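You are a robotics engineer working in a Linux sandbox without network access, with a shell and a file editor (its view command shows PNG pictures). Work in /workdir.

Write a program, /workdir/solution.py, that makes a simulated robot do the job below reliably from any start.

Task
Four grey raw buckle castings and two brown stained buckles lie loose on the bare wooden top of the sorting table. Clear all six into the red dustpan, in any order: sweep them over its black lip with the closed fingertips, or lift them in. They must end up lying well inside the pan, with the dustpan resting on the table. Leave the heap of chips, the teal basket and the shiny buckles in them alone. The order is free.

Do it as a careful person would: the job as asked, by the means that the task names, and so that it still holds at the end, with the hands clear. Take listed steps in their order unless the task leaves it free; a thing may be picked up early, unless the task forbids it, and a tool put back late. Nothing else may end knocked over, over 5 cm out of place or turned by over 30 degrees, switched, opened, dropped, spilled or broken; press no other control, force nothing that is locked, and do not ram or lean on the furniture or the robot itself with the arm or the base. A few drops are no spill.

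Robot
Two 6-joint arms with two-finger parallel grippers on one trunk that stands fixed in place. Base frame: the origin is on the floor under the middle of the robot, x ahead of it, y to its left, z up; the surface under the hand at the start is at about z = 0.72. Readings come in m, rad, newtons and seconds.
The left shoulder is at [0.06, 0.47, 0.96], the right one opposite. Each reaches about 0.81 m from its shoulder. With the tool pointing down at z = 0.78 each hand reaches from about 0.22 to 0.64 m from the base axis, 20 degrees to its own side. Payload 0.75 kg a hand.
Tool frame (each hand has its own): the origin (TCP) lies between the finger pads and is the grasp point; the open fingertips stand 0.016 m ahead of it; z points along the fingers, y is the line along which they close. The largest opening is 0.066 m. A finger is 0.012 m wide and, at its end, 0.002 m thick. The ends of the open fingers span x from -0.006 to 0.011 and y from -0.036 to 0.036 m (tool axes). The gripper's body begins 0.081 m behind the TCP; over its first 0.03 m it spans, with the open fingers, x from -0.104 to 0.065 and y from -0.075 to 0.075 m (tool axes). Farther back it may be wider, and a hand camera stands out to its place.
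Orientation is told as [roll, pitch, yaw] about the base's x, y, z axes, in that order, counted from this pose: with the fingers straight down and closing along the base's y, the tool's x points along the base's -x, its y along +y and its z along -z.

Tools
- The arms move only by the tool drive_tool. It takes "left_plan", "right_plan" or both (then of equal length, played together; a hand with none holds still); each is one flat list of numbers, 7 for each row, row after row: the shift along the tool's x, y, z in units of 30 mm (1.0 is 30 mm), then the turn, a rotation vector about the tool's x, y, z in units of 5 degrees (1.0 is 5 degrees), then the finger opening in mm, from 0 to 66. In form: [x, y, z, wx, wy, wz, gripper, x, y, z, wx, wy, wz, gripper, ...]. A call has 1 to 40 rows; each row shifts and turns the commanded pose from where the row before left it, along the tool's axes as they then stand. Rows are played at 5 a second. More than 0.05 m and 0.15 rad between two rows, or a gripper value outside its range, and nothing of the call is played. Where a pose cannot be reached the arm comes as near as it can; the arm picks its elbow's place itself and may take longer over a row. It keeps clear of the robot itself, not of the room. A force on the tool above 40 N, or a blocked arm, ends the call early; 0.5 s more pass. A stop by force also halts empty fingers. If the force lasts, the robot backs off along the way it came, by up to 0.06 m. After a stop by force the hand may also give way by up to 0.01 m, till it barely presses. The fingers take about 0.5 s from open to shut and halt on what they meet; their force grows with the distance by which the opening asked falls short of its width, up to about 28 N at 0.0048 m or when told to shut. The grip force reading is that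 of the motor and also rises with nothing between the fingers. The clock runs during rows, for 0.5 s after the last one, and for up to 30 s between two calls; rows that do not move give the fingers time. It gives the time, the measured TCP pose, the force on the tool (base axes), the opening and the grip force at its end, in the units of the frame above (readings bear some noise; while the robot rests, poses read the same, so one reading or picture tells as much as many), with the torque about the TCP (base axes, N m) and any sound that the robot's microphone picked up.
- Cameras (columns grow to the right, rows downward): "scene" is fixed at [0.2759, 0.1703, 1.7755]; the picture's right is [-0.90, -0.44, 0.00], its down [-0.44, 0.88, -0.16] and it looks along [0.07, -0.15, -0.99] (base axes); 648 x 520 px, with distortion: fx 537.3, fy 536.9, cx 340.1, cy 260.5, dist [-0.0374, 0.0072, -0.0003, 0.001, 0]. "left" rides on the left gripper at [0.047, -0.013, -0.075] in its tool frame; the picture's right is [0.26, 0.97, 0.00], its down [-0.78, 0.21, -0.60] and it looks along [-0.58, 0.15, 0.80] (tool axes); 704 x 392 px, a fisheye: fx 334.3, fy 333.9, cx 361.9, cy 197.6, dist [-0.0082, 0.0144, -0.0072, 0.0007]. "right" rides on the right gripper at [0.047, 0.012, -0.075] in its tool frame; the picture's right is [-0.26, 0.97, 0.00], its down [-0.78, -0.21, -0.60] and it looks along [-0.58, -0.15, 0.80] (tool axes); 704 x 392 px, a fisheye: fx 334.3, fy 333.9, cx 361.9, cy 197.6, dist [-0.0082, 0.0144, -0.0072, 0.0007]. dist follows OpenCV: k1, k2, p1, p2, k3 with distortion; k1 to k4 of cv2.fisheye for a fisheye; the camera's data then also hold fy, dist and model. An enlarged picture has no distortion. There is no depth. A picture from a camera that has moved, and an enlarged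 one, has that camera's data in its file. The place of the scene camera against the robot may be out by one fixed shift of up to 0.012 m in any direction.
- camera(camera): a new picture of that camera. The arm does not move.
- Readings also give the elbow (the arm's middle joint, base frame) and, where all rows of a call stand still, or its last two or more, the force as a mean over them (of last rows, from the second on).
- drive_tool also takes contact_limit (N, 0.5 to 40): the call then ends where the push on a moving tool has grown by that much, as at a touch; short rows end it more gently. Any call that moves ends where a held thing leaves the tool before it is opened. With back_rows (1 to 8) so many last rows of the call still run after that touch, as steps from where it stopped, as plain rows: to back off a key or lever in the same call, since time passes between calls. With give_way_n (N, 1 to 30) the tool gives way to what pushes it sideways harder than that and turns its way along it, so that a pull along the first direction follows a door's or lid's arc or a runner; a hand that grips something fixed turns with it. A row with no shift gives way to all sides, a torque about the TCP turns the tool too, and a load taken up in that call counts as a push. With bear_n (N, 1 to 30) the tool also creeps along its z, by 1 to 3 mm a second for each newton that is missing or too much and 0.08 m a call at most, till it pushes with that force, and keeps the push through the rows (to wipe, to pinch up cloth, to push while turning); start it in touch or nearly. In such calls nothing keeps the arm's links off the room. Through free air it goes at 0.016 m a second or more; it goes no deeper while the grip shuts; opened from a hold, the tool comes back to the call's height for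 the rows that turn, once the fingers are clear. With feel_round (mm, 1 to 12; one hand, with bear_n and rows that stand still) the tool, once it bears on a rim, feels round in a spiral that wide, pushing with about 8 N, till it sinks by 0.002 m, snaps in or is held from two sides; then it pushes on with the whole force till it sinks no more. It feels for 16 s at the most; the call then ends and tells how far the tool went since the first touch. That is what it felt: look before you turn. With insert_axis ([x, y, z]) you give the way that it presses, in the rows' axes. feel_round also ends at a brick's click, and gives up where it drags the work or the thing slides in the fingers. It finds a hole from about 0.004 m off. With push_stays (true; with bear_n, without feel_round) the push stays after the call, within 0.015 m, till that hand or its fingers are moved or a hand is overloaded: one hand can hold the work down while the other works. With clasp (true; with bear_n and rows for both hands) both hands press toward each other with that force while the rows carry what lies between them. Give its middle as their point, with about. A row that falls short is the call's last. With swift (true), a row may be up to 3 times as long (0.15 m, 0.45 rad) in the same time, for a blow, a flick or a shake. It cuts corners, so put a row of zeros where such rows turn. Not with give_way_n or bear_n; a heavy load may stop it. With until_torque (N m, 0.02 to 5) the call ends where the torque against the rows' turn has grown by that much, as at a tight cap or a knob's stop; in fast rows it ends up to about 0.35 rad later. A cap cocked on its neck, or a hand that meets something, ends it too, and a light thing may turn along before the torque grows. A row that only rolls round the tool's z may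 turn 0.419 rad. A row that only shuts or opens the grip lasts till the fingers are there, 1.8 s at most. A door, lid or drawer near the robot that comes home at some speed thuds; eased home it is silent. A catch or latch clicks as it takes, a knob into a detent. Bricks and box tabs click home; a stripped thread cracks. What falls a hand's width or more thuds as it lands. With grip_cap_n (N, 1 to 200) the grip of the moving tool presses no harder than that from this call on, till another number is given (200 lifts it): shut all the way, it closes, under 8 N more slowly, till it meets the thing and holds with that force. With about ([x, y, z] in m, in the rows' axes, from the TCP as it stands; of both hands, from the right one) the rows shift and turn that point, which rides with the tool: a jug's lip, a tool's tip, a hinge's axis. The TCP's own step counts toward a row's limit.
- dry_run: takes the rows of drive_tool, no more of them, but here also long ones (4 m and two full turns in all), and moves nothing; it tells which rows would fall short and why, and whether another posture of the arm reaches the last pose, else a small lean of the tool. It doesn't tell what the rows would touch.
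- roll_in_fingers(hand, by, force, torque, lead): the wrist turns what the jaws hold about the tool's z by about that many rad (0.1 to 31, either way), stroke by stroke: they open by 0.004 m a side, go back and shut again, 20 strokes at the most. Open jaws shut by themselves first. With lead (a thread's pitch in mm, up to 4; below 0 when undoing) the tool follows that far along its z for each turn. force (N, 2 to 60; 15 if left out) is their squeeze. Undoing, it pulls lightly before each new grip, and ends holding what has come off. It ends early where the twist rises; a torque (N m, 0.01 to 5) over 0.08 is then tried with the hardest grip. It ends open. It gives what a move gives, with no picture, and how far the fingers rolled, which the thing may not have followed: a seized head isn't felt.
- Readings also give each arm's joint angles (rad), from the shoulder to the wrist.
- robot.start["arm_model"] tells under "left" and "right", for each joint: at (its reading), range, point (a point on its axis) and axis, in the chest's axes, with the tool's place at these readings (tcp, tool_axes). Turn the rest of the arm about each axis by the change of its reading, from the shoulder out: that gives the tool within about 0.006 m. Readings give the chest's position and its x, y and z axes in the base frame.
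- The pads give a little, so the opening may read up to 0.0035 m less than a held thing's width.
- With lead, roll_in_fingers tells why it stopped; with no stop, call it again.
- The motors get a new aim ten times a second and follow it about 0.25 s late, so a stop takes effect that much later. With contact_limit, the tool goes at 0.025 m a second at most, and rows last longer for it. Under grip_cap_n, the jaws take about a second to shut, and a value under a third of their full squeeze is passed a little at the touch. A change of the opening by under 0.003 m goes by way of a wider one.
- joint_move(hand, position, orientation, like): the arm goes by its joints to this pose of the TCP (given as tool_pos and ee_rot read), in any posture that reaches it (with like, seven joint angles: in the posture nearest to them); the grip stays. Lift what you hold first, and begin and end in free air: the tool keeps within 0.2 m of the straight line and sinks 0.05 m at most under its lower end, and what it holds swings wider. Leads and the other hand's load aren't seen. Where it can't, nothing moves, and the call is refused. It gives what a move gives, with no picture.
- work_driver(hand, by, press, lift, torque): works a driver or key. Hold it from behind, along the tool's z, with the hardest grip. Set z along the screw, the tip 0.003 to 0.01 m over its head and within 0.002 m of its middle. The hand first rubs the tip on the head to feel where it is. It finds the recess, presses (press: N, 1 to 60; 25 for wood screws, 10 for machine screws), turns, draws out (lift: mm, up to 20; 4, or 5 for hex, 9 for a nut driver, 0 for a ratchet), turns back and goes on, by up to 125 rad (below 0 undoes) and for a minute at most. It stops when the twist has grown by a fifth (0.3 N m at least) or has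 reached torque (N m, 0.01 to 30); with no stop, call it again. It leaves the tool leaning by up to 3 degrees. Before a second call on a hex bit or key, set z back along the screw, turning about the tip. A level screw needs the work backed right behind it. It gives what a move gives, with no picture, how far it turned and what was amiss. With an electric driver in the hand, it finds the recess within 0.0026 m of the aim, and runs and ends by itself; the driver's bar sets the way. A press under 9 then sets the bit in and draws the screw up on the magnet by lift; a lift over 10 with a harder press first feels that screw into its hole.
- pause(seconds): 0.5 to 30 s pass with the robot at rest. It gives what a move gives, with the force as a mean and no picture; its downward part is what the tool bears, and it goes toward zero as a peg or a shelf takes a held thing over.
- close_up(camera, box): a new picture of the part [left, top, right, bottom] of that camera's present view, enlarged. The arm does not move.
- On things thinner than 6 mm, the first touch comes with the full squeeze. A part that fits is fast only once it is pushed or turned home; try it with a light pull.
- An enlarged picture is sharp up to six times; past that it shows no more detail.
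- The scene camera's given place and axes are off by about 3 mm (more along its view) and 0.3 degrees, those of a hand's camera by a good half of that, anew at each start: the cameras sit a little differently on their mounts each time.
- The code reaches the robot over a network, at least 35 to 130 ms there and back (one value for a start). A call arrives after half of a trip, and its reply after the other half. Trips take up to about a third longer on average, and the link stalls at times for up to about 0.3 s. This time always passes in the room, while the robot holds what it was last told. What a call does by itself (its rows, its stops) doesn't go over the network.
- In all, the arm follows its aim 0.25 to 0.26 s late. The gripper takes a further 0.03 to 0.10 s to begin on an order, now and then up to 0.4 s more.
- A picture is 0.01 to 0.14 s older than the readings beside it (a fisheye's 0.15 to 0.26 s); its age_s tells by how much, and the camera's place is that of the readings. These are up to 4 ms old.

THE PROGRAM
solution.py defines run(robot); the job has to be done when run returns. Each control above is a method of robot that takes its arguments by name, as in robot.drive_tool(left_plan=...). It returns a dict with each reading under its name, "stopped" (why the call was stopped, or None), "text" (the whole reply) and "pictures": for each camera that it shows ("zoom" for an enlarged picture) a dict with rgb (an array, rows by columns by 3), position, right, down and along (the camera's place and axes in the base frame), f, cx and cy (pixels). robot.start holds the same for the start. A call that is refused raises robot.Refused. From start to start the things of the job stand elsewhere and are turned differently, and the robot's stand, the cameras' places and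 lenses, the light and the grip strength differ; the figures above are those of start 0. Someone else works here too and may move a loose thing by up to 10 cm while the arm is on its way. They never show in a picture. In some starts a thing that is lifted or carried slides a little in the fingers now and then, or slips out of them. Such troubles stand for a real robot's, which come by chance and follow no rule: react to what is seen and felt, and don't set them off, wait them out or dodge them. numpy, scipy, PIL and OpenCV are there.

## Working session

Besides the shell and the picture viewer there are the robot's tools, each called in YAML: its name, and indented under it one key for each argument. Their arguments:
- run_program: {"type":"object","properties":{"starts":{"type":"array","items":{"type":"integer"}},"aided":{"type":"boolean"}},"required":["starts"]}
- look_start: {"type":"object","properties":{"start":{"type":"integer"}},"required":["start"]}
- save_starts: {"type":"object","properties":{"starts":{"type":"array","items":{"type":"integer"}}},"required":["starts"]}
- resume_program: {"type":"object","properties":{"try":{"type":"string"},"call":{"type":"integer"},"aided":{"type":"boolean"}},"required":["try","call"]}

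Start 0 reads:
time_s: 0.0
left_tool_pos: [0.4427, 0.3735, 1.0601]
left_ee_rot: [0.002, 0.011, -0.002]
left_wrist_force: [-0.3, 0.2, -0.1]
left_ft_torque: [-0.06, -0.05, 0.01]
left_opening: 0.0661
left_gripper_force: 0.0
left_joint angles: [0.246, 0.127, 0.0, 1.41, 0.0, 1.614, 0.244]
left_elbow: [0.153, 0.4473, 1.2493]
right_tool_pos: [0.3452, -0.0784, 1.0194]
right_ee_rot: [-0.012, 0.009, 0.002]
right_wrist_force: [0.1, -0.3, -1.0]
right_ft_torque: [0.03, -0.04, -0.01]
right_opening: 0.0662
right_gripper_force: 0.0
right_joint angles: [0.941, 0.466, 0.0, 1.045, 0.0, 1.644, 0.939]
right_elbow: [0.1718, -0.3193, 1.2023]
chest position: [-0.0003, 0.0001, 0.96]
chest axes: [[1.0, 0.0, 0.0], [0.0, 1.0, 0.0], [0.0, 0.0, 1.0]]
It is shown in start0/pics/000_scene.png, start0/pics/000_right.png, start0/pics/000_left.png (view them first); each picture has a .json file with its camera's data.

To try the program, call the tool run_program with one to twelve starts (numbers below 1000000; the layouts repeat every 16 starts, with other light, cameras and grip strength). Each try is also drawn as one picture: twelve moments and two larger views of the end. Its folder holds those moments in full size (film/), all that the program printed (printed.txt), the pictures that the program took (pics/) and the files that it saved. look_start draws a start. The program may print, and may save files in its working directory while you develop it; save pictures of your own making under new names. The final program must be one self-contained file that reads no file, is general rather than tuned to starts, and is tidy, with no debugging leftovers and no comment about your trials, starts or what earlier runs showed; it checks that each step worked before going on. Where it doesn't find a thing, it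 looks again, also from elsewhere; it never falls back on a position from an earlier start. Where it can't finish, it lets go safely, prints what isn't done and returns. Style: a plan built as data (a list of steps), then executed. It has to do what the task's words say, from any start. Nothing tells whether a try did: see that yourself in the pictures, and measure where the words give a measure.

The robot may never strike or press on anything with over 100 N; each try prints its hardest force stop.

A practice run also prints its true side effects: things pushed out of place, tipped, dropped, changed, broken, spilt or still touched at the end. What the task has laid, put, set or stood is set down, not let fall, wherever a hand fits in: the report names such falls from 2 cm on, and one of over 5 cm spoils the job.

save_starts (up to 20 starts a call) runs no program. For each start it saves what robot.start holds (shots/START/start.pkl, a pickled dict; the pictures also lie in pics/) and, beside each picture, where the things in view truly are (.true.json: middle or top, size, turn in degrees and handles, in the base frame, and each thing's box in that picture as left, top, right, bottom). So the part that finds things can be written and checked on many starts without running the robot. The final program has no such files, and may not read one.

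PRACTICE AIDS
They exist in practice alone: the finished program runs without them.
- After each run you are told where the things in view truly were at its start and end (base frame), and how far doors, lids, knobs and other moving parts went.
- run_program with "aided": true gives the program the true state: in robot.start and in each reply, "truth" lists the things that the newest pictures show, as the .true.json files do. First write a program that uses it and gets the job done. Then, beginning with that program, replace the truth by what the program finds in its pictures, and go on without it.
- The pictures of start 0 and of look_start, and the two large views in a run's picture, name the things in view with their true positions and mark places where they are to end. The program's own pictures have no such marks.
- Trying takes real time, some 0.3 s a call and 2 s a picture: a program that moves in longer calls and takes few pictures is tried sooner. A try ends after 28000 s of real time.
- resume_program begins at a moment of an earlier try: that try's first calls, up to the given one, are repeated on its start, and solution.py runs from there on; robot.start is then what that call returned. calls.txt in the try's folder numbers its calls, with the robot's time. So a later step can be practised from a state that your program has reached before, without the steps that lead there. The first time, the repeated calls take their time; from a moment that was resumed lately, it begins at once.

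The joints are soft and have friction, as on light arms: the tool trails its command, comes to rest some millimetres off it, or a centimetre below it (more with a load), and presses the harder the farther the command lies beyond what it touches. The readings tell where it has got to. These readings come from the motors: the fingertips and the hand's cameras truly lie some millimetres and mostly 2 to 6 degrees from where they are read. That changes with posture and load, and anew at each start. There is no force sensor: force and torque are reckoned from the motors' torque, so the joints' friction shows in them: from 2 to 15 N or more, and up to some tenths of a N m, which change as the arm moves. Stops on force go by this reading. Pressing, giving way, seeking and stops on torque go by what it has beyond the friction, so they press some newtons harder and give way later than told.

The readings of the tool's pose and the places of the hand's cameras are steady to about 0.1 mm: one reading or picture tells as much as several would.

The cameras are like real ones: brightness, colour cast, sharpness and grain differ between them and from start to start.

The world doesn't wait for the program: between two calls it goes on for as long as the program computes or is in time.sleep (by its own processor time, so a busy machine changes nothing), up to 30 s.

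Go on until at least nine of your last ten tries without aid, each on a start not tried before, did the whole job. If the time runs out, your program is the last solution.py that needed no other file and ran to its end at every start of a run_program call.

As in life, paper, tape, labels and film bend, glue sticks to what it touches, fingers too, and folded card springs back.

```bash
cd /workdir; ls -laR . | head -50; cat start0/pics/*.json; nproc; free -g; python3 -c "import cv2, scipy, numpy; print(cv2.__version__, scipy.__version__, numpy.__version__)"; pip list 2>/dev/null
```

```text
.:
total 16
drwxr-xr-x  4 agent agent 4096 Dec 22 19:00 .
drwxr-xr-x 22 root  root  4096 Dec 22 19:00 ..
drwxr-xr-x  2 agent agent 4096 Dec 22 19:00 pics
drwxr-xr-x  3 agent agent 4096 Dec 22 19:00 start0

./pics:
total 8
drwxr-xr-x 2 agent agent 4096 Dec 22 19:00 .
drwxr-xr-x 4 agent agent 4096 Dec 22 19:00 ..

./start0:
total 12
drwxr-xr-x 3 agent agent 4096 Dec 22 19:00 .
drwxr-xr-x 4 agent agent 4096 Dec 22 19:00 ..
drwxr-xr-x 2 agent agent 4096 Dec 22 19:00 pics

./start0/pics:
total 1232
drwxr-xr-x 2 agent agent   4096 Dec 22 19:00 .
drwxr-xr-x 3 agent agent   4096 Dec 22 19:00 ..
-rw-r--r-- 1 agent agent    275 Jan  1  1970 000_left.json
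-rw-r--r-- 1 agent agent 378694 Jan  1  1970 000_left.png
-rw-r--r-- 1 agent agent    277 Jan  1  1970 000_right.json
-rw-r--r-- 1 agent agent 366753 Jan  1  1970 000_right.png
-rw-r--r-- 1 agent agent    277 Jan  1  1970 000_scene.json
-rw-r--r-- 1 agent agent 489209 Jan  1  1970 000_scene.png
{"position": [0.3972, 0.3605, 1.1367], "right": [-0.2563, 0.9666, 0.0061], "down": [0.7822, 0.2036, 0.5889], "along": [0.5679, 0.1557, -0.8082], "f": 334.3, "cx": 361.9, "cy": 197.6, "fy": 333.9, "dist": [-0.0082, 0.0144, -0.0072, 0.0007], "model": "fisheye", "age_s": 0.191}{"position": [0.2988, -0.0645, 1.095], "right": [0.2536, 0.9672, -0.0121], "down": [0.7813, -0.1974, 0.5921], "along": [0.5702, -0.1597, -0.8058], "f": 334.3, "cx": 361.9, "cy": 197.6, "fy": 333.9, "dist": [-0.0082, 0.0144, -0.0072, 0.0007], "model": "fisheye", "age_s": 0.225}{"position": [0.2759, 0.1703, 1.7755], "right": [-0.8958, -0.4445, 0.0], "down": [-0.4385, 0.8837, -0.1635], "along": [0.0727, -0.1465, -0.9865], "f": 537.3, "cx": 340.1, "cy": 260.5, "fy": 536.9, "dist": [-0.0374, 0.0072, -0.0003, 0.001, 0], "model": "radial", "age_s": 0.058}2
               total        used        free      shared  buff/cache   available
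Mem:               3           0           3           0           0           3
Swap:              0           0           0
4.12.0 1.16.1 2.3.5
```

View /workdir/start0/pics/000_scene.png

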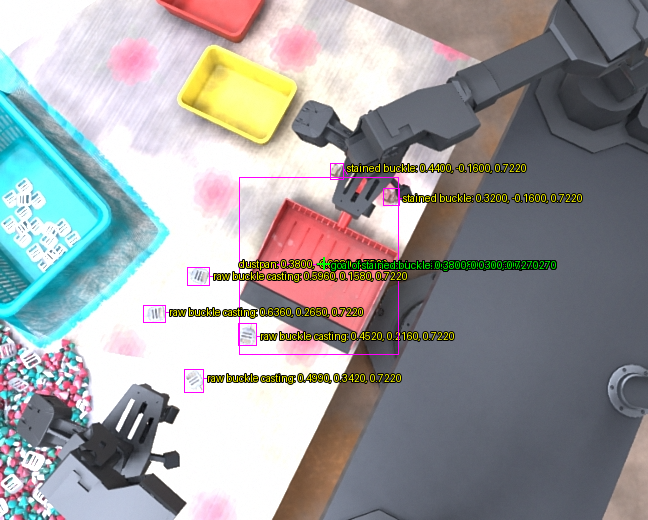

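View /workdir/start0/pics/000_right.png

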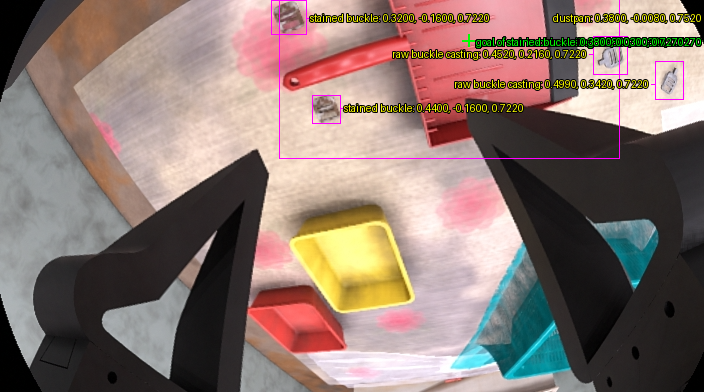

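View /workdir/start0/pics/000_left.png

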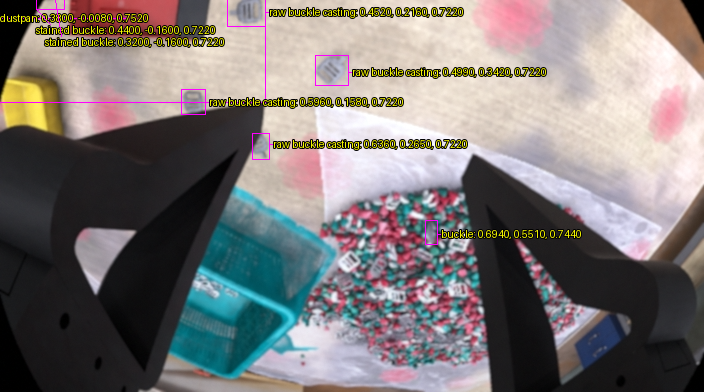

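save_starts:
  starts: [0,1,2,3,4,5,6,7,8,9,10,11,12,13,14,15]

```text
shots/0: start.pkl, pics/000_scene.true.json, pics/000_right.true.json, pics/000_left.true.json
shots/1: start.pkl, pics/000_scene.true.json, pics/000_right.true.json, pics/000_left.true.json
shots/2: start.pkl, pics/000_scene.true.json, pics/000_right.true.json, pics/000_left.true.json
shots/3: start.pkl, pics/000_scene.true.json, pics/000_right.true.json, pics/000_left.true.json
shots/4: start.pkl, pics/000_scene.true.json, pics/000_right.true.json, pics/000_left.true.json
shots/5: start.pkl, pics/000_scene.true.json, pics/000_right.true.json, pics/000_left.true.json
shots/6: start.pkl, pics/000_scene.true.json, pics/000_right.true.json, pics/000_left.true.json
shots/7: start.pkl, pics/000_scene.true.json, pics/000_right.true.json, pics/000_left.true.json
shots/8: start.pkl, pics/000_scene.true.json, pics/000_right.true.json, pics/000_left.true.json
shots/9: start.pkl, pics/000_scene.true.json, pics/000_right.true.json, pics/000_left.true.json
shots/10: start.pkl, pics/000_scene.true.json, pics/000_right.true.json, pics/000_left.true.json
shots/11: start.pkl, pics/000_scene.true.json, pics/000_right.true.json, pics/000_left.true.json
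shots/12: start.pkl, pics/000_scene.true.json, pics/000_right.true.json, pics/000_left.true.json
shots/13: start.pkl, pics/000_scene.true.json, pics/000_right.true.json, pics/000_left.true.json
shots/14: start.pkl, pics/000_scene.true.json, pics/000_right.true.json, pics/000_left.true.json
shots/15: start.pkl, pics/000_scene.true.json, pics/000_right.true.json, pics/000_left.true.json
```

```bash
cd /workdir; ls -R shots/0; cat shots/0/pics/000_scene.true.json; echo; cat shots/0/pics/000_left.true.json; echo; python3 -c "
import pickle, numpy as np
s=pickle.load(open('shots/0/start.pkl','rb'))
for k,v in s.items():
    if k=='pictures':
        for c,p in v.items():
            print(c,{kk:(vv if kk!='rgb' else vv.shape) for kk,vv in p.items()})
    else: print(k,':',v)
"
```

```text
shots/0:
pics
start.pkl

shots/0/pics:
000_left.json
000_left.png
000_left.true.json
000_right.json
000_right.png
000_right.true.json
000_scene.json
000_scene.png
000_scene.true.json
{"time_s": 0.0, "things": [{"name": "raw buckle casting", "centre": [0.452, 0.216, 0.722], "size": [0.032, 0.042, 0.004], "yaw": -165.0, "tilt": 0, "foot_top_z": [0.72, 0.724], "box": [238, 323, 256, 345]}, {"name": "dustpan", "centre": [0.38, -0.008, 0.752], "size": [0.343, 0.245, 0.064], "yaw": 90.0, "tilt": 0, "foot_top_z": [0.72, 0.784], "handles": [[0.38, -0.127, 0.769]], "box": [239, 177, 398, 354]}, {"name": "raw buckle casting", "centre": [0.499, 0.342, 0.722], "size": [0.032, 0.042, 0.004], "yaw": 61.0, "tilt": 0, "foot_top_z": [0.72, 0.724], "box": [184, 369, 203, 392]}, {"name": "raw buckle casting", "centre": [0.596, 0.158, 0.722], "size": [0.032, 0.042, 0.004], "yaw": -80.0, "tilt": 0, "foot_top_z": [0.72, 0.724], "box": [187, 267, 209, 285]}, {"name": "raw buckle casting", "centre": [0.636, 0.265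, 0.722], "size": [0.032, 0.042, 0.004], "yaw": -53.0, "tilt": 0, "foot_top_z": [0.72, 0.724], "box": [143, 305, 165, 322]}, {"name": "stained buckle", "centre": [0.44, -0.16, 0.722], "size": [0.028, 0.033, 0.004], "yaw": 90.0, "tilt": 0, "foot_top_z": [0.72, 0.724], "box": [330, 163, 343, 179]}, {"name": "stained buckle", "centre": [0.32, -0.16, 0.722], "size": [0.028, 0.033, 0.004], "yaw": 90.0, "tilt": 0, "foot_top_z": [0.72, 0.724], "box": [383, 188, 399, 205]}, {"name": "buckle", "centre": [0.694, 0.551, 0.744], "size": [0.028, 0.033, 0.004], "yaw": -135.0, "tilt": 67, "foot_top_z": [0.727, 0.761]}]}
{"time_s": 0.0, "things": [{"name": "raw buckle casting", "centre": [0.452, 0.216, 0.722], "size": [0.032, 0.042, 0.004], "yaw": -165.0, "tilt": 0, "foot_top_z": [0.72, 0.724], "box": [227, -3, 265, 26]}, {"name": "dustpan", "centre": [0.38, -0.008, 0.752], "size": [0.343, 0.245, 0.064], "yaw": 90.0, "tilt": 0, "foot_top_z": [0.72, 0.784], "handles": [[0.38, -0.127, 0.769]], "box": [-9, -173, 265, 102]}, {"name": "raw buckle casting", "centre": [0.499, 0.342, 0.722], "size": [0.032, 0.042, 0.004], "yaw": 61.0, "tilt": 0, "foot_top_z": [0.72, 0.724], "box": [315, 55, 348, 85]}, {"name": "raw buckle casting", "centre": [0.596, 0.158, 0.722], "size": [0.032, 0.042, 0.004], "yaw": -80.0, "tilt": 0, "foot_top_z": [0.72, 0.724], "box": [181, 89, 205, 114]}, {"name": "raw buckle casting", "centre": [0.636, 0.265, 0.722], "size": [0.032, 0.042, 0.004], "yaw": -53.0, "tilt": 0, "foot_top_z": [0.72, 0.724], "box": [252, 133, 269, 159]}, {"name": "stained buckle", "centre": [0.44, -0.16, 0.722], "size": [0.028, 0.033, 0.004], "yaw": 90.0, "tilt": 0, "foot_top_z": [0.72, 0.724], "box": [36, -27, 64, 9]}, {"name": "stained buckle", "centre": [0.32, -0.16, 0.722], "size": [0.028, 0.033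, 0.004], "yaw": 90.0, "tilt": 0, "foot_top_z": [0.72, 0.724], "box": [45, -99, 78, -61]}, {"name": "buckle", "centre": [0.694, 0.551, 0.744], "size": [0.028, 0.033, 0.004], "yaw": -135.0, "tilt": 67, "foot_top_z": [0.727, 0.761], "box": [425, 220, 437, 244]}]}
stopped : None
text : time_s: 0.0
left_tool_pos: [0.4427, 0.3735, 1.0601]
left_ee_rot: [0.002, 0.011, -0.002]
left_wrist_force: [-0.3, 0.2, -0.1]
left_ft_torque: [-0.06, -0.05, 0.01]
left_opening: 0.0661
left_gripper_force: 0.0
left_joint angles: [0.246, 0.127, 0.0, 1.41, 0.0, 1.614, 0.244]
left_elbow: [0.153, 0.4473, 1.2493]
right_tool_pos: [0.3452, -0.0784, 1.0194]
right_ee_rot: [-0.012, 0.009, 0.002]
right_wrist_force: [0.1, -0.3, -1.0]
right_ft_torque: [0.03, -0.04, -0.01]
right_opening: 0.0662
right_gripper_force: 0.0
right_joint angles: [0.941, 0.466, 0.0, 1.045, 0.0, 1.644, 0.939]
right_elbow: [0.1718, -0.3193, 1.2023]
chest position: [-0.0003, 0.0001, 0.96]
chest axes: [[1.0, 0.0, 0.0], [0.0, 1.0, 0.0], [0.0, 0.0, 1.0]]
time_s : 0.0
left_tool_pos : [0.4427, 0.3735, 1.0601]
left_ee_rot : [0.002, 0.011, -0.002]
left_wrist_force : [-0.3, 0.2, -0.1]
left_ft_torque : [-0.06, -0.05, 0.01]
left_opening : 0.0661
left_gripper_force : 0.0
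left_joint angles : [0.246, 0.127, 0.0, 1.41, 0.0, 1.614, 0.244]
left_elbow : [0.153, 0.4473, 1.2493]
right_tool_pos : [0.3452, -0.0784, 1.0194]
right_ee_rot : [-0.012, 0.009, 0.002]
right_wrist_force : [0.1, -0.3, -1.0]
right_ft_torque : [0.03, -0.04, -0.01]
right_opening : 0.0662
right_gripper_force : 0.0
right_joint angles : [0.941, 0.466, 0.0, 1.045, 0.0, 1.644, 0.939]
right_elbow : [0.1718, -0.3193, 1.2023]
chest position : [-0.0003, 0.0001, 0.96]
chest axes : [[1.0, 0.0, 0.0], [0.0, 1.0, 0.0], [0.0, 0.0, 1.0]]
scene {'position': array([0.2759, 0.1703, 1.7755]), 'right': array([-0.8958, -0.4445,  0.    ]), 'down': array([-0.4385,  0.8837, -0.1635]), 'along': array([ 0.0727, -0.1465, -0.9865]), 'f': 537.3, 'cx': 340.1, 'cy': 260.5, 'fy': 536.9, 'dist': array([-0.0374,  0.0072, -0.0003,  0.001 ,  0.    ]), 'model': 'radial', 'age_s': 0.058, 'rgb': (520, 648, 3)}
right {'position': array([ 0.2988, -0.0645,  1.095 ]), 'right': array([ 0.2536,  0.9672, -0.0121]), 'down': array([ 0.7813, -0.1974,  0.5921]), 'along': array([ 0.5702, -0.1597, -0.8058]), 'f': 334.3, 'cx': 361.9, 'cy': 197.6, 'fy': 333.9, 'dist': array([-0.0082,  0.0144, -0.0072,  0.0007]), 'model': 'fisheye', 'age_s': 0.225, 'rgb': (392, 704, 3)}
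left {'position': array([0.3972, 0.3605, 1.1367]), 'right': array([-0.2563,  0.9666,  0.0061]), 'down': array([0.7822, 0.2036, 0.5889]), 'along': array([ 0.5679,  0.1557, -0.8082]), 'f': 334.3, 'cx': 361.9, 'cy': 197.6, 'fy': 333.9, 'dist': array([-0.0082,  0.0144, -0.0072,  0.0007]), 'model': 'fisheye', 'age_s': 0.191, 'rgb': (392, 704, 3)}
arm_model : {'left': {'at': [0.24662, 0.12776, 0.0, 1.4104, 0.00052, 1.61513, 0.24452], 'range': [[-3.05433, 3.05433], [-1.81514, 1.22173], [0.0, 0.0], [0.03491, 3.10669], [-3.05433, 3.05433], [-1.8326, 2.19911], [-3.05433, 3.05433]], 'point': [[0.06, 0.47, -0.0481], [0.06, 0.47, 0.0], [0.06, 0.47, 0.0], [0.1543, 0.4463, 0.29], [0.3482, 0.3975, 0.2965], [0.4451, 0.3731, 0.2998], [0.4439, 0.3733, 0.1951]], 'axis': [[0.0, 0.0, -1.0], [0.2441, 0.9698, 0.0], [0.0, 0.0, 0.0], [0.2441, 0.9698, 0.0], [-0.9692, 0.244, -0.0328], [0.2441, 0.9697, -0.0005], [0.0113, -0.0023, 0.9999]], 'slides': [False, False, False, False, False, False, False], 'tcp': [0.4429, 0.3735, 0.1001], 'tool_axes': [[-0.9999, 0.0012, 0.0105], [0.0012, 1.0, 0.0023], [-0.0105, 0.0023, -0.9999]]}, 'right': {'at': [0.94108, 0.46565, 0.0, 1.04632, 0.00087, 1.64427, 0.93951], 'range': [[-3.05433, 3.05433], [-1.81514, 1.22173], [0.0, 0.0], [0.03491, 3.10669], [-3.05433, 3.05433], [-1.8326, 2.19911], [-3.05433, 3.05433]], 'point': [[0.06, -0.47, -0.048], [0.06, -0.47, 0.0], [0.06, -0.47, 0.0], [0.1707, -0.3181, 0.2413], [0.2882, -0.1568, 0.2531], [0.347, -0.0761, 0.259], [0.346, -0.0773, 0.1542]], 'axis': [[0.0, 0.0, 1.0], [-0.8082, 0.5889, 0.0], [0.0, 0.0, 0.0], [-0.8082, 0.5889, 0.0], [0.5878, 0.8068, 0.0589], [-0.8083, 0.5888, 0.0008], [-0.0093, -0.0114, -0.9999]], 'slides': [False, False, False, False, False, False, False], 'tcp': [0.3452, -0.0783, 0.0593], 'tool_axes': [[-1.0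, -0.0009, 0.0085], [-0.001, 0.9999, -0.0113], [-0.0085, -0.0114, -0.9999]]}}
```

```bash
cd /workdir; mkdir -p view; python3 -c "
import pickle, numpy as np, cv2
for g in range(4):
    ims=[]
    for i in range(4*g,4*g+4):
        s=pickle.load(open(f'shots/{i}/start.pkl','rb'))
        im=s['pictures']['scene']['rgb'][:,:,::-1].copy()
        cv2.putText(im,str(i),(10,30),0,1,(0,0,255),2)
        ims.append(im)
    cv2.imwrite(f'view/sc{g}.png',np.vstack([np.hstack(ims[:2]),np.hstack(ims[2:])]))
"
```

```text
(no output)
```

View /workdir/view/sc0.png

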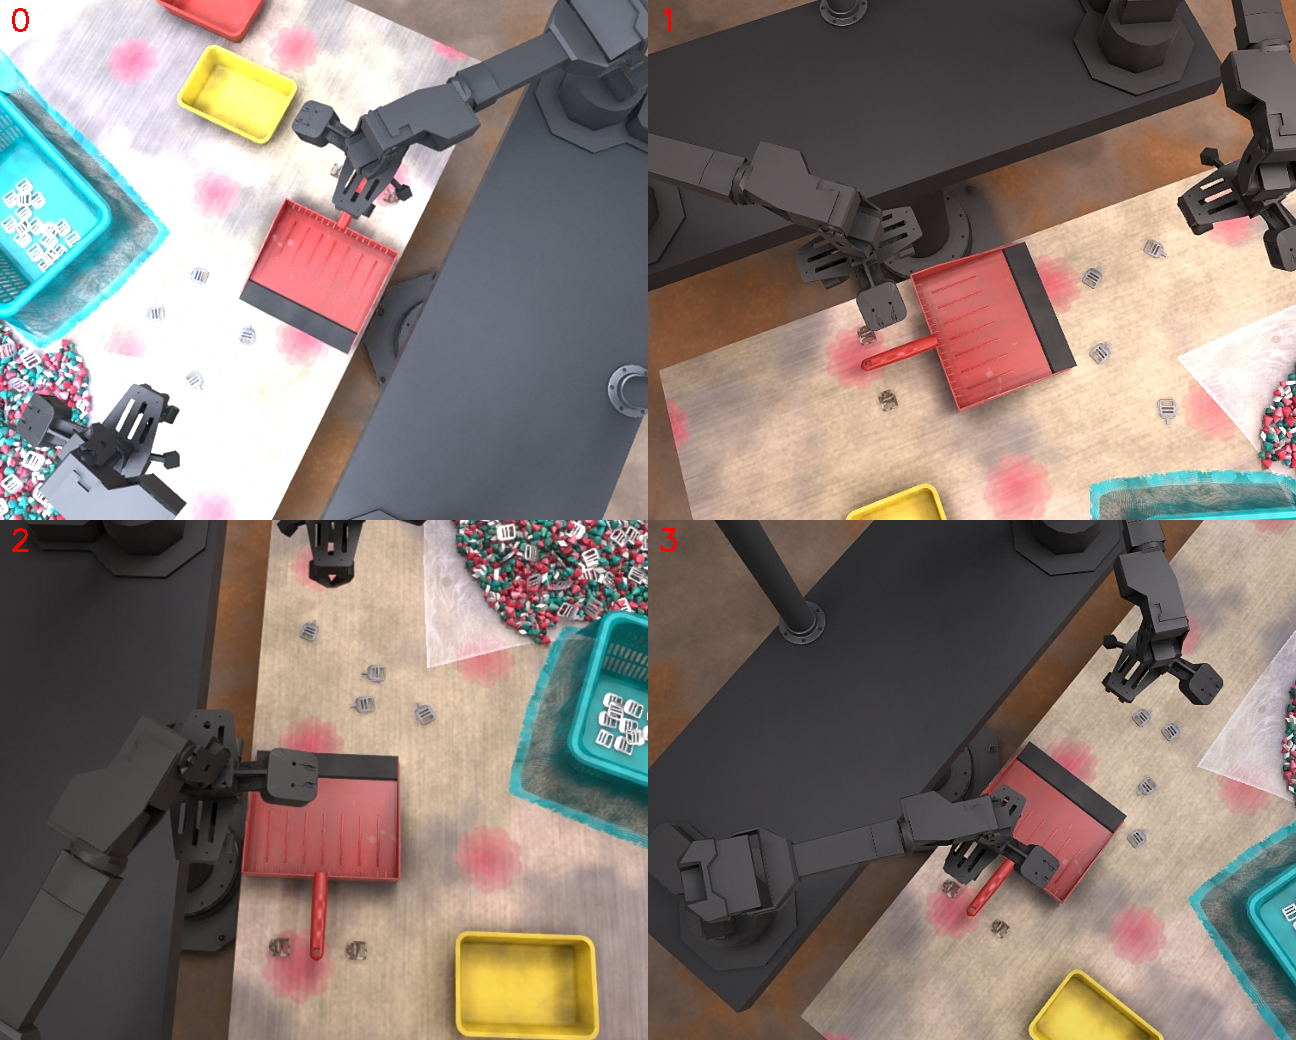

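View /workdir/view/sc1.png

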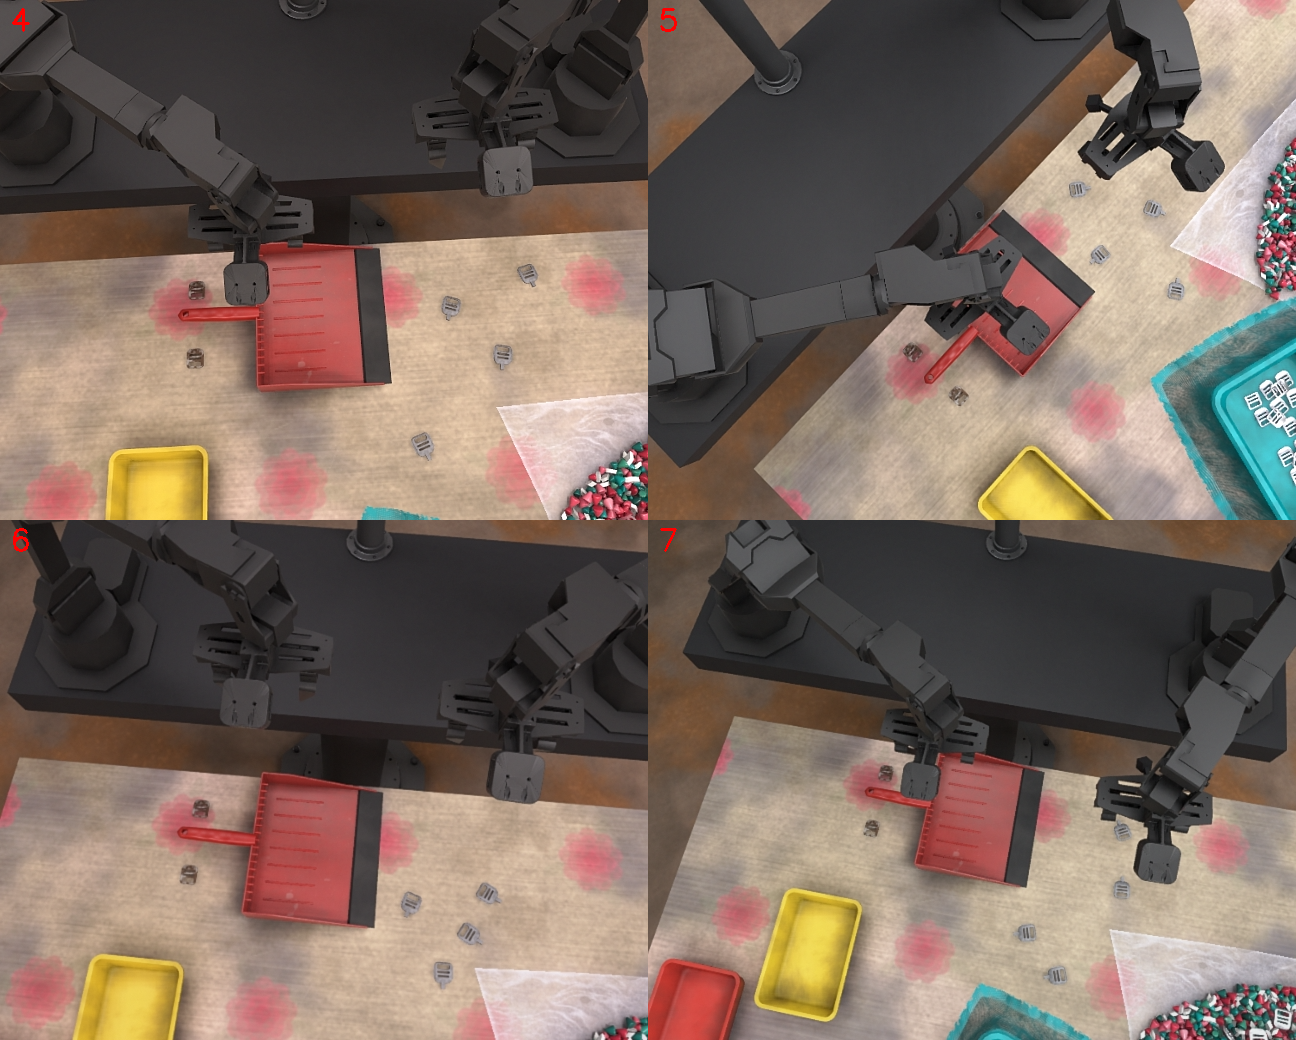

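View /workdir/view/sc2.png

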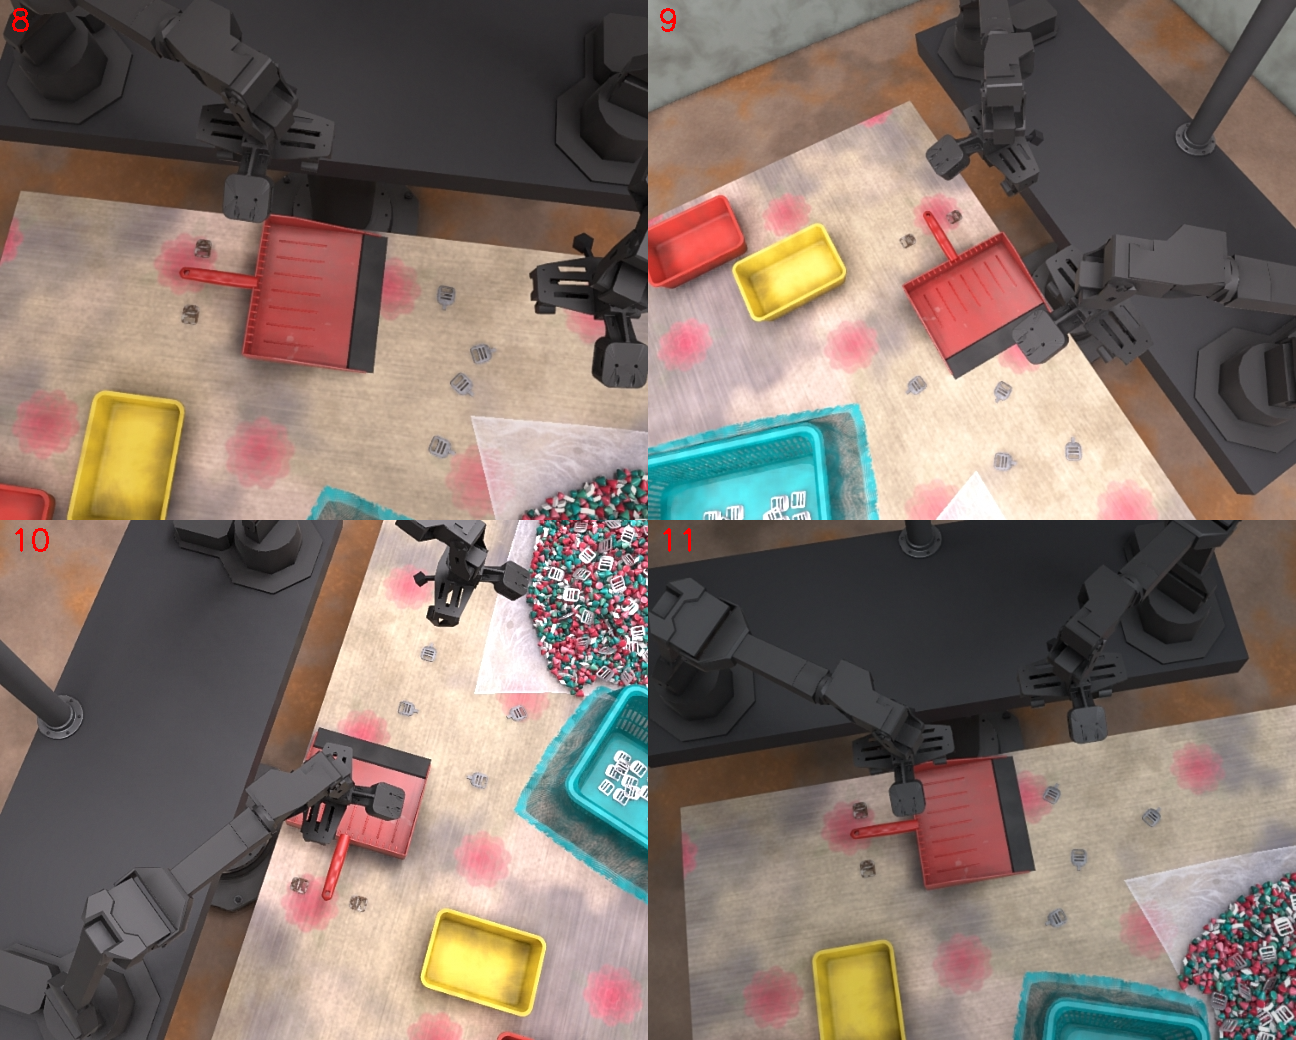

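View /workdir/view/sc3.png

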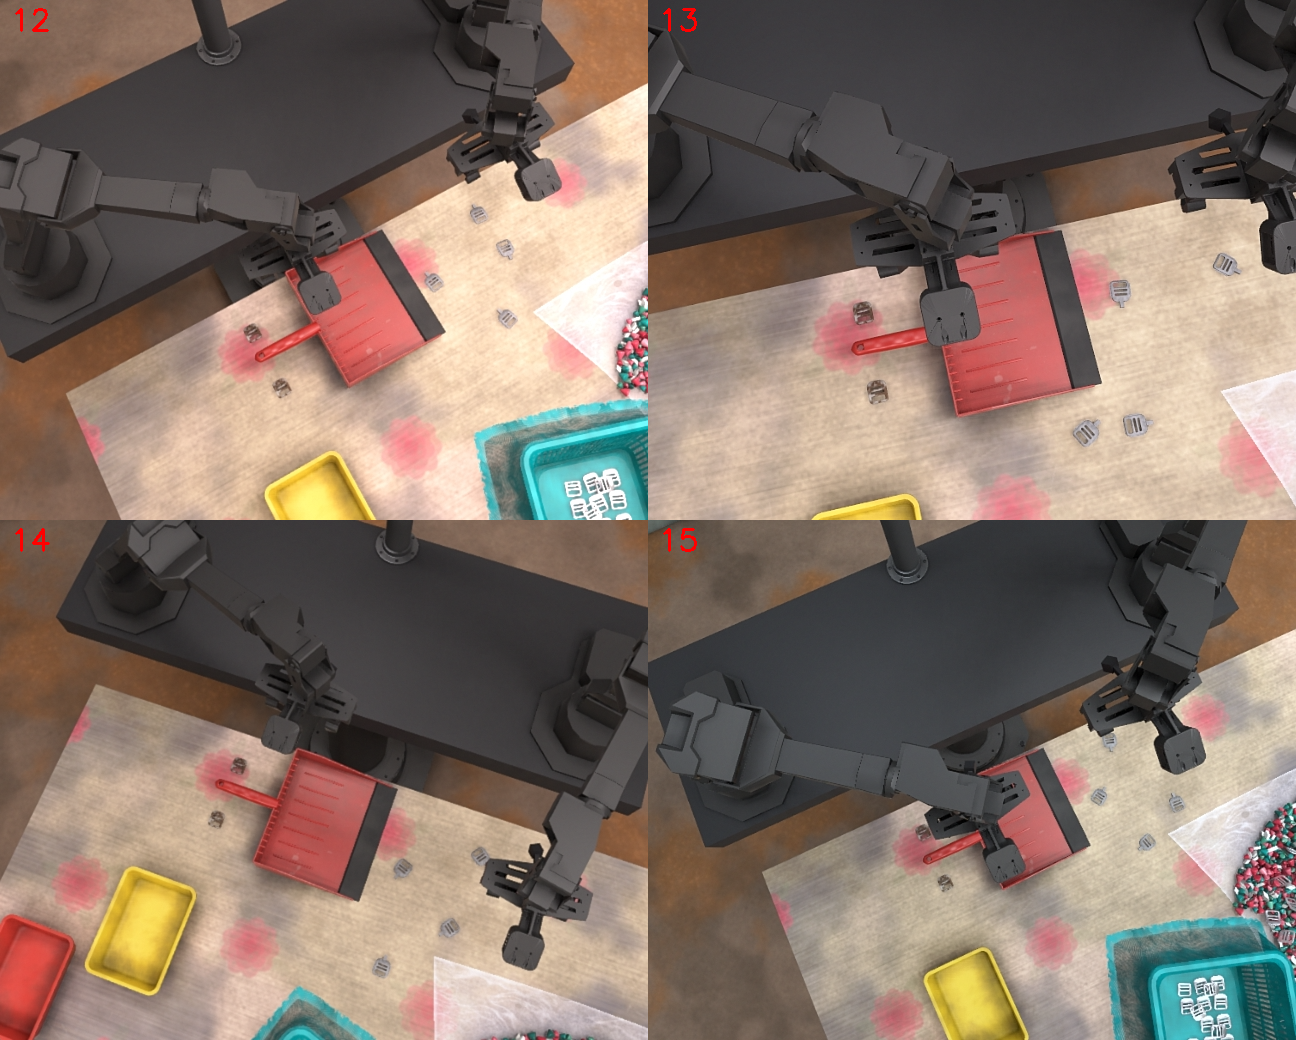

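```bash
cd /workdir; python3 -c "
import json,pickle
for i in range(16):
    s=pickle.load(open(f'shots/{i}/start.pkl','rb'))
    print(i, s['left_tool_pos'], s['right_tool_pos'], s['pictures']['scene']['position'], s['chest position'])
    seen={}
    for c in ['scene','left','right']:
        for t in json.load(open(f'shots/{i}/pics/000_{c}.true.json'))['things']:
            seen.setdefault((t['name'],tuple(t['centre']),t['yaw'],tuple(t['size'])),[]).append(c[0] if 'box' in t else '-')
    for k,v in sorted(seen.items()):
        if k[0]!='buckle': print('   ',k,''.join(v))
"
```

```text
0 [0.4427, 0.3735, 1.0601] [0.3452, -0.0784, 1.0194] [0.2759 0.1703 1.7755] [-0.0003, 0.0001, 0.96]
    ('dustpan', (0.38, -0.008, 0.752), 90.0, (0.343, 0.245, 0.064)) slr
    ('raw buckle casting', (0.452, 0.216, 0.722), -165.0, (0.032, 0.042, 0.004)) slr
    ('raw buckle casting', (0.499, 0.342, 0.722), 61.0, (0.032, 0.042, 0.004)) slr
    ('raw buckle casting', (0.596, 0.158, 0.722), -80.0, (0.032, 0.042, 0.004)) sl-
    ('raw buckle casting', (0.636, 0.265, 0.722), -53.0, (0.032, 0.042, 0.004)) sl-
    ('stained buckle', (0.32, -0.16, 0.722), 90.0, (0.028, 0.033, 0.004)) slr
    ('stained buckle', (0.44, -0.16, 0.722), 90.0, (0.028, 0.033, 0.004)) slr
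1 [0.4511, 0.3596, 1.0261] [0.3428, -0.0894, 0.9891] [ 0.6097 -0.0298  1.7651] [0.0001, 0.0, 0.9601]
    ('dustpan', (0.43, -0.008, 0.752), 90.0, (0.343, 0.245, 0.064)) slr
    ('raw buckle casting', (0.41, 0.381, 0.722), -51.0, (0.032, 0.042, 0.004)) slr
    ('raw buckle casting', (0.414, 0.255, 0.722), 36.0, (0.032, 0.042, 0.004)) slr
    ('raw buckle casting', (0.544, 0.213, 0.722), 20.0, (0.032, 0.042, 0.004)) sl-
    ('raw buckle casting', (0.677, 0.276, 0.722), -112.0, (0.032, 0.042, 0.004)) slr
    ('stained buckle', (0.37, -0.16, 0.722), 90.0, (0.028, 0.033, 0.004)) s-r
    ('stained buckle', (0.49, -0.16, 0.722), 90.0, (0.028, 0.033, 0.004)) slr
2 [0.3837, 0.2722, 1.04] [0.2807, -0.0713, 1.0564] [ 0.4167 -0.2175  1.7205] [0.0, -0.0001, 0.9601]
    ('dustpan', (0.38, -0.058, 0.752), 90.0, (0.343, 0.245, 0.064)) slr
    ('raw buckle casting', (0.338, 0.347, 0.722), -21.0, (0.032, 0.042, 0.004)) slr
    ('raw buckle casting', (0.437, 0.204, 0.722), 99.0, (0.032, 0.042, 0.004)) slr
    ('raw buckle casting', (0.454, 0.266, 0.722), 90.0, (0.032, 0.042, 0.004)) slr
    ('raw buckle casting', (0.544, 0.195, 0.722), 31.0, (0.032, 0.042, 0.004)) sl-
    ('stained buckle', (0.32, -0.21, 0.722), 90.0, (0.028, 0.033, 0.004)) slr
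    ('stained buckle', (0.44, -0.21, 0.722), 90.0, (0.028, 0.033, 0.004)) slr
3 [0.3521, 0.226, 1.0262] [0.3314, -0.1232, 1.0003] [ 0.419  -0.2041  2.0713] [0.0001, 0.0002, 0.9599]
    ('dustpan', (0.38, -0.058, 0.752), 90.0, (0.343, 0.245, 0.064)) slr
    ('raw buckle casting', (0.406, 0.296, 0.722), -13.0, (0.032, 0.042, 0.004)) slr
    ('raw buckle casting', (0.469, 0.309, 0.722), -16.0, (0.032, 0.042, 0.004)) slr
    ('raw buckle casting', (0.496, 0.181, 0.722), 167.0, (0.032, 0.042, 0.004)) slr
    ('raw buckle casting', (0.543, 0.094, 0.722), -16.0, (0.032, 0.042, 0.004)) s--
    ('stained buckle', (0.32, -0.21, 0.722), 90.0, (0.028, 0.033, 0.004)) slr
    ('stained buckle', (0.44, -0.21, 0.722), 90.0, (0.028, 0.033, 0.004)) slr
4 [0.2965, 0.1943, 1.0892] [0.3474, -0.0668, 0.9674] [0.6821 0.0172 1.7335] [-0.0, 0.0001, 0.9599]
    ('dustpan', (0.38, -0.058, 0.752), 90.0, (0.343, 0.245, 0.064)) slr
    ('raw buckle casting', (0.328, 0.371, 0.722), -75.0, (0.032, 0.042, 0.004)) slr
    ('raw buckle casting', (0.379, 0.226, 0.722), -109.0, (0.032, 0.042, 0.004)) slr
    ('raw buckle casting', (0.469, 0.302, 0.722), -102.0, (0.032, 0.042, 0.004)) slr
    ('raw buckle casting', (0.605, 0.156, 0.722), -71.0, (0.032, 0.042, 0.004)) sl-
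    ('stained buckle', (0.32, -0.21, 0.722), 90.0, (0.028, 0.033, 0.004)) slr
    ('stained buckle', (0.44, -0.21, 0.722), 90.0, (0.028, 0.033, 0.004)) slr
5 [0.363, 0.2078, 1.0552] [0.3487, -0.0594, 0.9682] [ 0.4178 -0.0972  1.7653] [0.0, -0.0, 0.9601]
    ('dustpan', (0.38, -0.058, 0.752), 90.0, (0.343, 0.245, 0.064)) slr
    ('raw buckle casting', (0.344, 0.247, 0.722), -39.0, (0.032, 0.042, 0.004)) slr
    ('raw buckle casting', (0.459, 0.17, 0.722), 172.0, (0.032, 0.042, 0.004)) slr
    ('raw buckle casting', (0.481, 0.316, 0.722), -71.0, (0.032, 0.042, 0.004)) slr
    ('raw buckle casting', (0.613, 0.224, 0.722), 31.0, (0.032, 0.042, 0.004)) sl-
    ('stained buckle', (0.32, -0.21, 0.722), 90.0, (0.028, 0.033, 0.004)) slr
    ('stained buckle', (0.44, -0.21, 0.722), 90.0, (0.028, 0.033, 0.004)) slr
6 [0.3128, 0.1659, 1.0704] [0.2694, -0.1077, 1.0712] [0.6244 0.0184 1.6954] [-0.0002, 0.0001, 0.96]
    ('dustpan', (0.38, -0.108, 0.752), 90.0, (0.343, 0.245, 0.064)) slr
    ('raw buckle casting', (0.429, 0.255, 0.722), -28.0, (0.032, 0.042, 0.004)) slr
    ('raw buckle casting', (0.458, 0.121, 0.722), -108.0, (0.032, 0.042, 0.004)) slr
    ('raw buckle casting', (0.499, 0.224, 0.722), -30.0, (0.032, 0.042, 0.004)) sl-
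    ('raw buckle casting', (0.566, 0.179, 0.722), -89.0, (0.032, 0.042, 0.004)) sl-
    ('stained buckle', (0.32, -0.26, 0.722), 90.0, (0.028, 0.033, 0.004)) slr
    ('stained buckle', (0.44, -0.26, 0.722), 90.0, (0.028, 0.033, 0.004)) slr
7 [0.4111, 0.2946, 0.9926] [0.3528, -0.021, 0.9675] [0.6384 0.1097 1.745 ] [-0.0001, 0.0, 0.9598]
    ('dustpan', (0.38, -0.008, 0.752), 90.0, (0.343, 0.245, 0.064)) slr
    ('raw buckle casting', (0.354, 0.333, 0.722), 117.0, (0.032, 0.042, 0.004)) slr
    ('raw buckle casting', (0.468, 0.345, 0.722), 94.0, (0.032, 0.042, 0.004)) slr
    ('raw buckle casting', (0.585, 0.173, 0.722), -164.0, (0.032, 0.042, 0.004)) sl-
    ('raw buckle casting', (0.65, 0.24, 0.722), -162.0, (0.032, 0.042, 0.004)) sl-
    ('sample tray', (0.69, -0.2, 0.747), -180.0, (0.2, 0.14, 0.055)) slr
    ('stained buckle', (0.32, -0.16, 0.722), 90.0, (0.028, 0.033, 0.004)) slr
    ('stained buckle', (0.44, -0.16, 0.722), 90.0, (0.028, 0.033, 0.004)) slr
8 [0.4149, 0.3404, 1.0064] [0.2863, -0.0465, 1.0456] [0.5984 0.0672 1.7395] [0.0, -0.0001, 0.9601]
    ('dustpan', (0.38, -0.058, 0.752), 90.0, (0.343, 0.245, 0.064)) slr
    ('raw buckle casting', (0.357, 0.224, 0.722), -94.0, (0.032, 0.042, 0.004)) slr
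    ('raw buckle casting', (0.444, 0.295, 0.722), 22.0, (0.032, 0.042, 0.004)) slr
    ('raw buckle casting', (0.504, 0.266, 0.722), -40.0, (0.032, 0.042, 0.004)) sl-
    ('raw buckle casting', (0.607, 0.239, 0.722), -17.0, (0.032, 0.042, 0.004)) sl-
    ('stained buckle', (0.32, -0.21, 0.722), 90.0, (0.028, 0.033, 0.004)) s-r
    ('stained buckle', (0.44, -0.21, 0.722), 90.0, (0.028, 0.033, 0.004)) slr
9 [0.3313, 0.2561, 1.0835] [0.2892, -0.026, 1.0383] [0.5427 0.3432 1.7237] [-0.0, -0.0, 0.96]
    ('dustpan', (0.38, -0.008, 0.752), 90.0, (0.343, 0.245, 0.064)) slr
    ('raw buckle casting', (0.373, 0.392, 0.722), 148.0, (0.032, 0.042, 0.004)) slr
    ('raw buckle casting', (0.435, 0.233, 0.722), -62.0, (0.032, 0.042, 0.004)) slr
    ('raw buckle casting', (0.495, 0.346, 0.722), 52.0, (0.032, 0.042, 0.004)) slr
    ('raw buckle casting', (0.576, 0.135, 0.722), -83.0, (0.032, 0.042, 0.004)) sl-
    ('stained buckle', (0.32, -0.16, 0.722), 90.0, (0.028, 0.033, 0.004)) slr
    ('stained buckle', (0.44, -0.16, 0.722), 90.0, (0.028, 0.033, 0.004)) slr
10 [0.439, 0.3466, 1.0035] [0.3497, -0.0547, 0.9951] [ 0.4455 -0.2868  2.092 ] [0.0001, 0.0001, 0.96]
    ('dustpan', (0.38, -0.008, 0.752), 90.0, (0.343, 0.245, 0.064)) slr
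    ('raw buckle casting', (0.426, 0.255, 0.722), -88.0, (0.032, 0.042, 0.004)) slr
    ('raw buckle casting', (0.434, 0.395, 0.722), -1.0, (0.032, 0.042, 0.004)) slr
    ('raw buckle casting', (0.6, 0.148, 0.722), 89.0, (0.032, 0.042, 0.004)) s--
    ('raw buckle casting', (0.644, 0.31, 0.722), 129.0, (0.032, 0.042, 0.004)) sl-
    ('stained buckle', (0.32, -0.16, 0.722), 90.0, (0.028, 0.033, 0.004)) s-r
    ('stained buckle', (0.44, -0.16, 0.722), 90.0, (0.028, 0.033, 0.004)) slr
11 [0.3108, 0.1705, 1.0915] [0.3441, -0.0834, 1.0043] [ 0.717  -0.0175  2.0811] [0.0001, 0.0, 0.9601]
    ('dustpan', (0.38, -0.058, 0.752), 90.0, (0.343, 0.245, 0.064)) slr
    ('raw buckle casting', (0.351, 0.179, 0.722), 52.0, (0.032, 0.042, 0.004)) slr
    ('raw buckle casting', (0.433, 0.368, 0.722), 37.0, (0.032, 0.042, 0.004)) slr
    ('raw buckle casting', (0.495, 0.201, 0.722), -103.0, (0.032, 0.042, 0.004)) slr
    ('raw buckle casting', (0.6, 0.132, 0.722), -163.0, (0.032, 0.042, 0.004)) sl-
    ('stained buckle', (0.32, -0.21, 0.722), 90.0, (0.028, 0.033, 0.004)) slr
    ('stained buckle', (0.44, -0.21, 0.722), 90.0, (0.028, 0.033, 0.004)) slr
12 [0.3555, 0.2211, 1.0767] [0.3381, -0.1042, 1.0251] [ 0.6509 -0.2048  2.0255] [0.0001, -0.0001, 0.9602]
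    ('dustpan', (0.38, -0.058, 0.752), 90.0, (0.343, 0.245, 0.064)) slr
    ('raw buckle casting', (0.324, 0.299, 0.722), 86.0, (0.032, 0.042, 0.004)) slr
    ('raw buckle casting', (0.4, 0.145, 0.722), 98.0, (0.032, 0.042, 0.004)) slr
    ('raw buckle casting', (0.419, 0.306, 0.722), -96.0, (0.032, 0.042, 0.004)) slr
    ('raw buckle casting', (0.533, 0.229, 0.722), 105.0, (0.032, 0.042, 0.004)) slr
    ('stained buckle', (0.32, -0.21, 0.722), 90.0, (0.028, 0.033, 0.004)) slr
    ('stained buckle', (0.44, -0.21, 0.722), 90.0, (0.028, 0.033, 0.004)) slr
13 [0.3474, 0.233, 1.036] [0.3449, -0.0795, 1.0337] [ 0.541  -0.0701  1.7316] [0.0002, -0.0001, 0.9599]
    ('dustpan', (0.38, -0.058, 0.752), 90.0, (0.343, 0.245, 0.064)) slr
    ('raw buckle casting', (0.372, 0.348, 0.722), -43.0, (0.032, 0.042, 0.004)) slr
    ('raw buckle casting', (0.377, 0.175, 0.722), -99.0, (0.032, 0.042, 0.004)) slr
    ('raw buckle casting', (0.562, 0.077, 0.722), 29.0, (0.032, 0.042, 0.004)) s--
    ('raw buckle casting', (0.569, 0.149, 0.722), -3.0, (0.032, 0.042, 0.004)) sl-
    ('stained buckle', (0.32, -0.21, 0.722), 90.0, (0.028, 0.033, 0.004)) slr
    ('stained buckle', (0.44, -0.21, 0.722), 90.0, (0.028, 0.033, 0.004)) slr
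14 [0.4423, 0.3985, 1.0199] [0.2895, -0.0137, 1.0393] [0.6596 0.1889 2.0919] [-0.0, -0.0, 0.9599]
    ('dustpan', (0.38, -0.008, 0.752), 90.0, (0.343, 0.245, 0.064)) slr
    ('raw buckle casting', (0.34, 0.365, 0.722), -37.0, (0.032, 0.042, 0.004)) slr
    ('raw buckle casting', (0.414, 0.222, 0.722), -110.0, (0.032, 0.042, 0.004)) slr
    ('raw buckle casting', (0.493, 0.341, 0.722), -128.0, (0.032, 0.042, 0.004)) slr
    ('raw buckle casting', (0.599, 0.244, 0.722), 88.0, (0.032, 0.042, 0.004)) s--
    ('stained buckle', (0.32, -0.16, 0.722), 90.0, (0.028, 0.033, 0.004)) s-r
    ('stained buckle', (0.44, -0.16, 0.722), 90.0, (0.028, 0.033, 0.004)) s-r
15 [0.3123, 0.1679, 1.0901] [0.3444, -0.0814, 0.9928] [ 0.4151 -0.0893  1.7457] [0.0, 0.0001, 0.96]
    ('dustpan', (0.38, -0.058, 0.752), 90.0, (0.343, 0.245, 0.064)) slr
    ('raw buckle casting', (0.311, 0.256, 0.722), -107.0, (0.032, 0.042, 0.004)) slr
    ('raw buckle casting', (0.41, 0.182, 0.722), 32.0, (0.032, 0.042, 0.004)) slr
    ('raw buckle casting', (0.495, 0.329, 0.722), 86.0, (0.032, 0.042, 0.004)) slr
    ('raw buckle casting', (0.548, 0.225, 0.722), -165.0, (0.032, 0.042, 0.004)) sl-
    ('stained buckle', (0.32, -0.21, 0.722), 90.0, (0.028, 0.033, 0.004)) slr
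    ('stained buckle', (0.44, -0.21, 0.722), 90.0, (0.028, 0.033, 0.004)) slr
```

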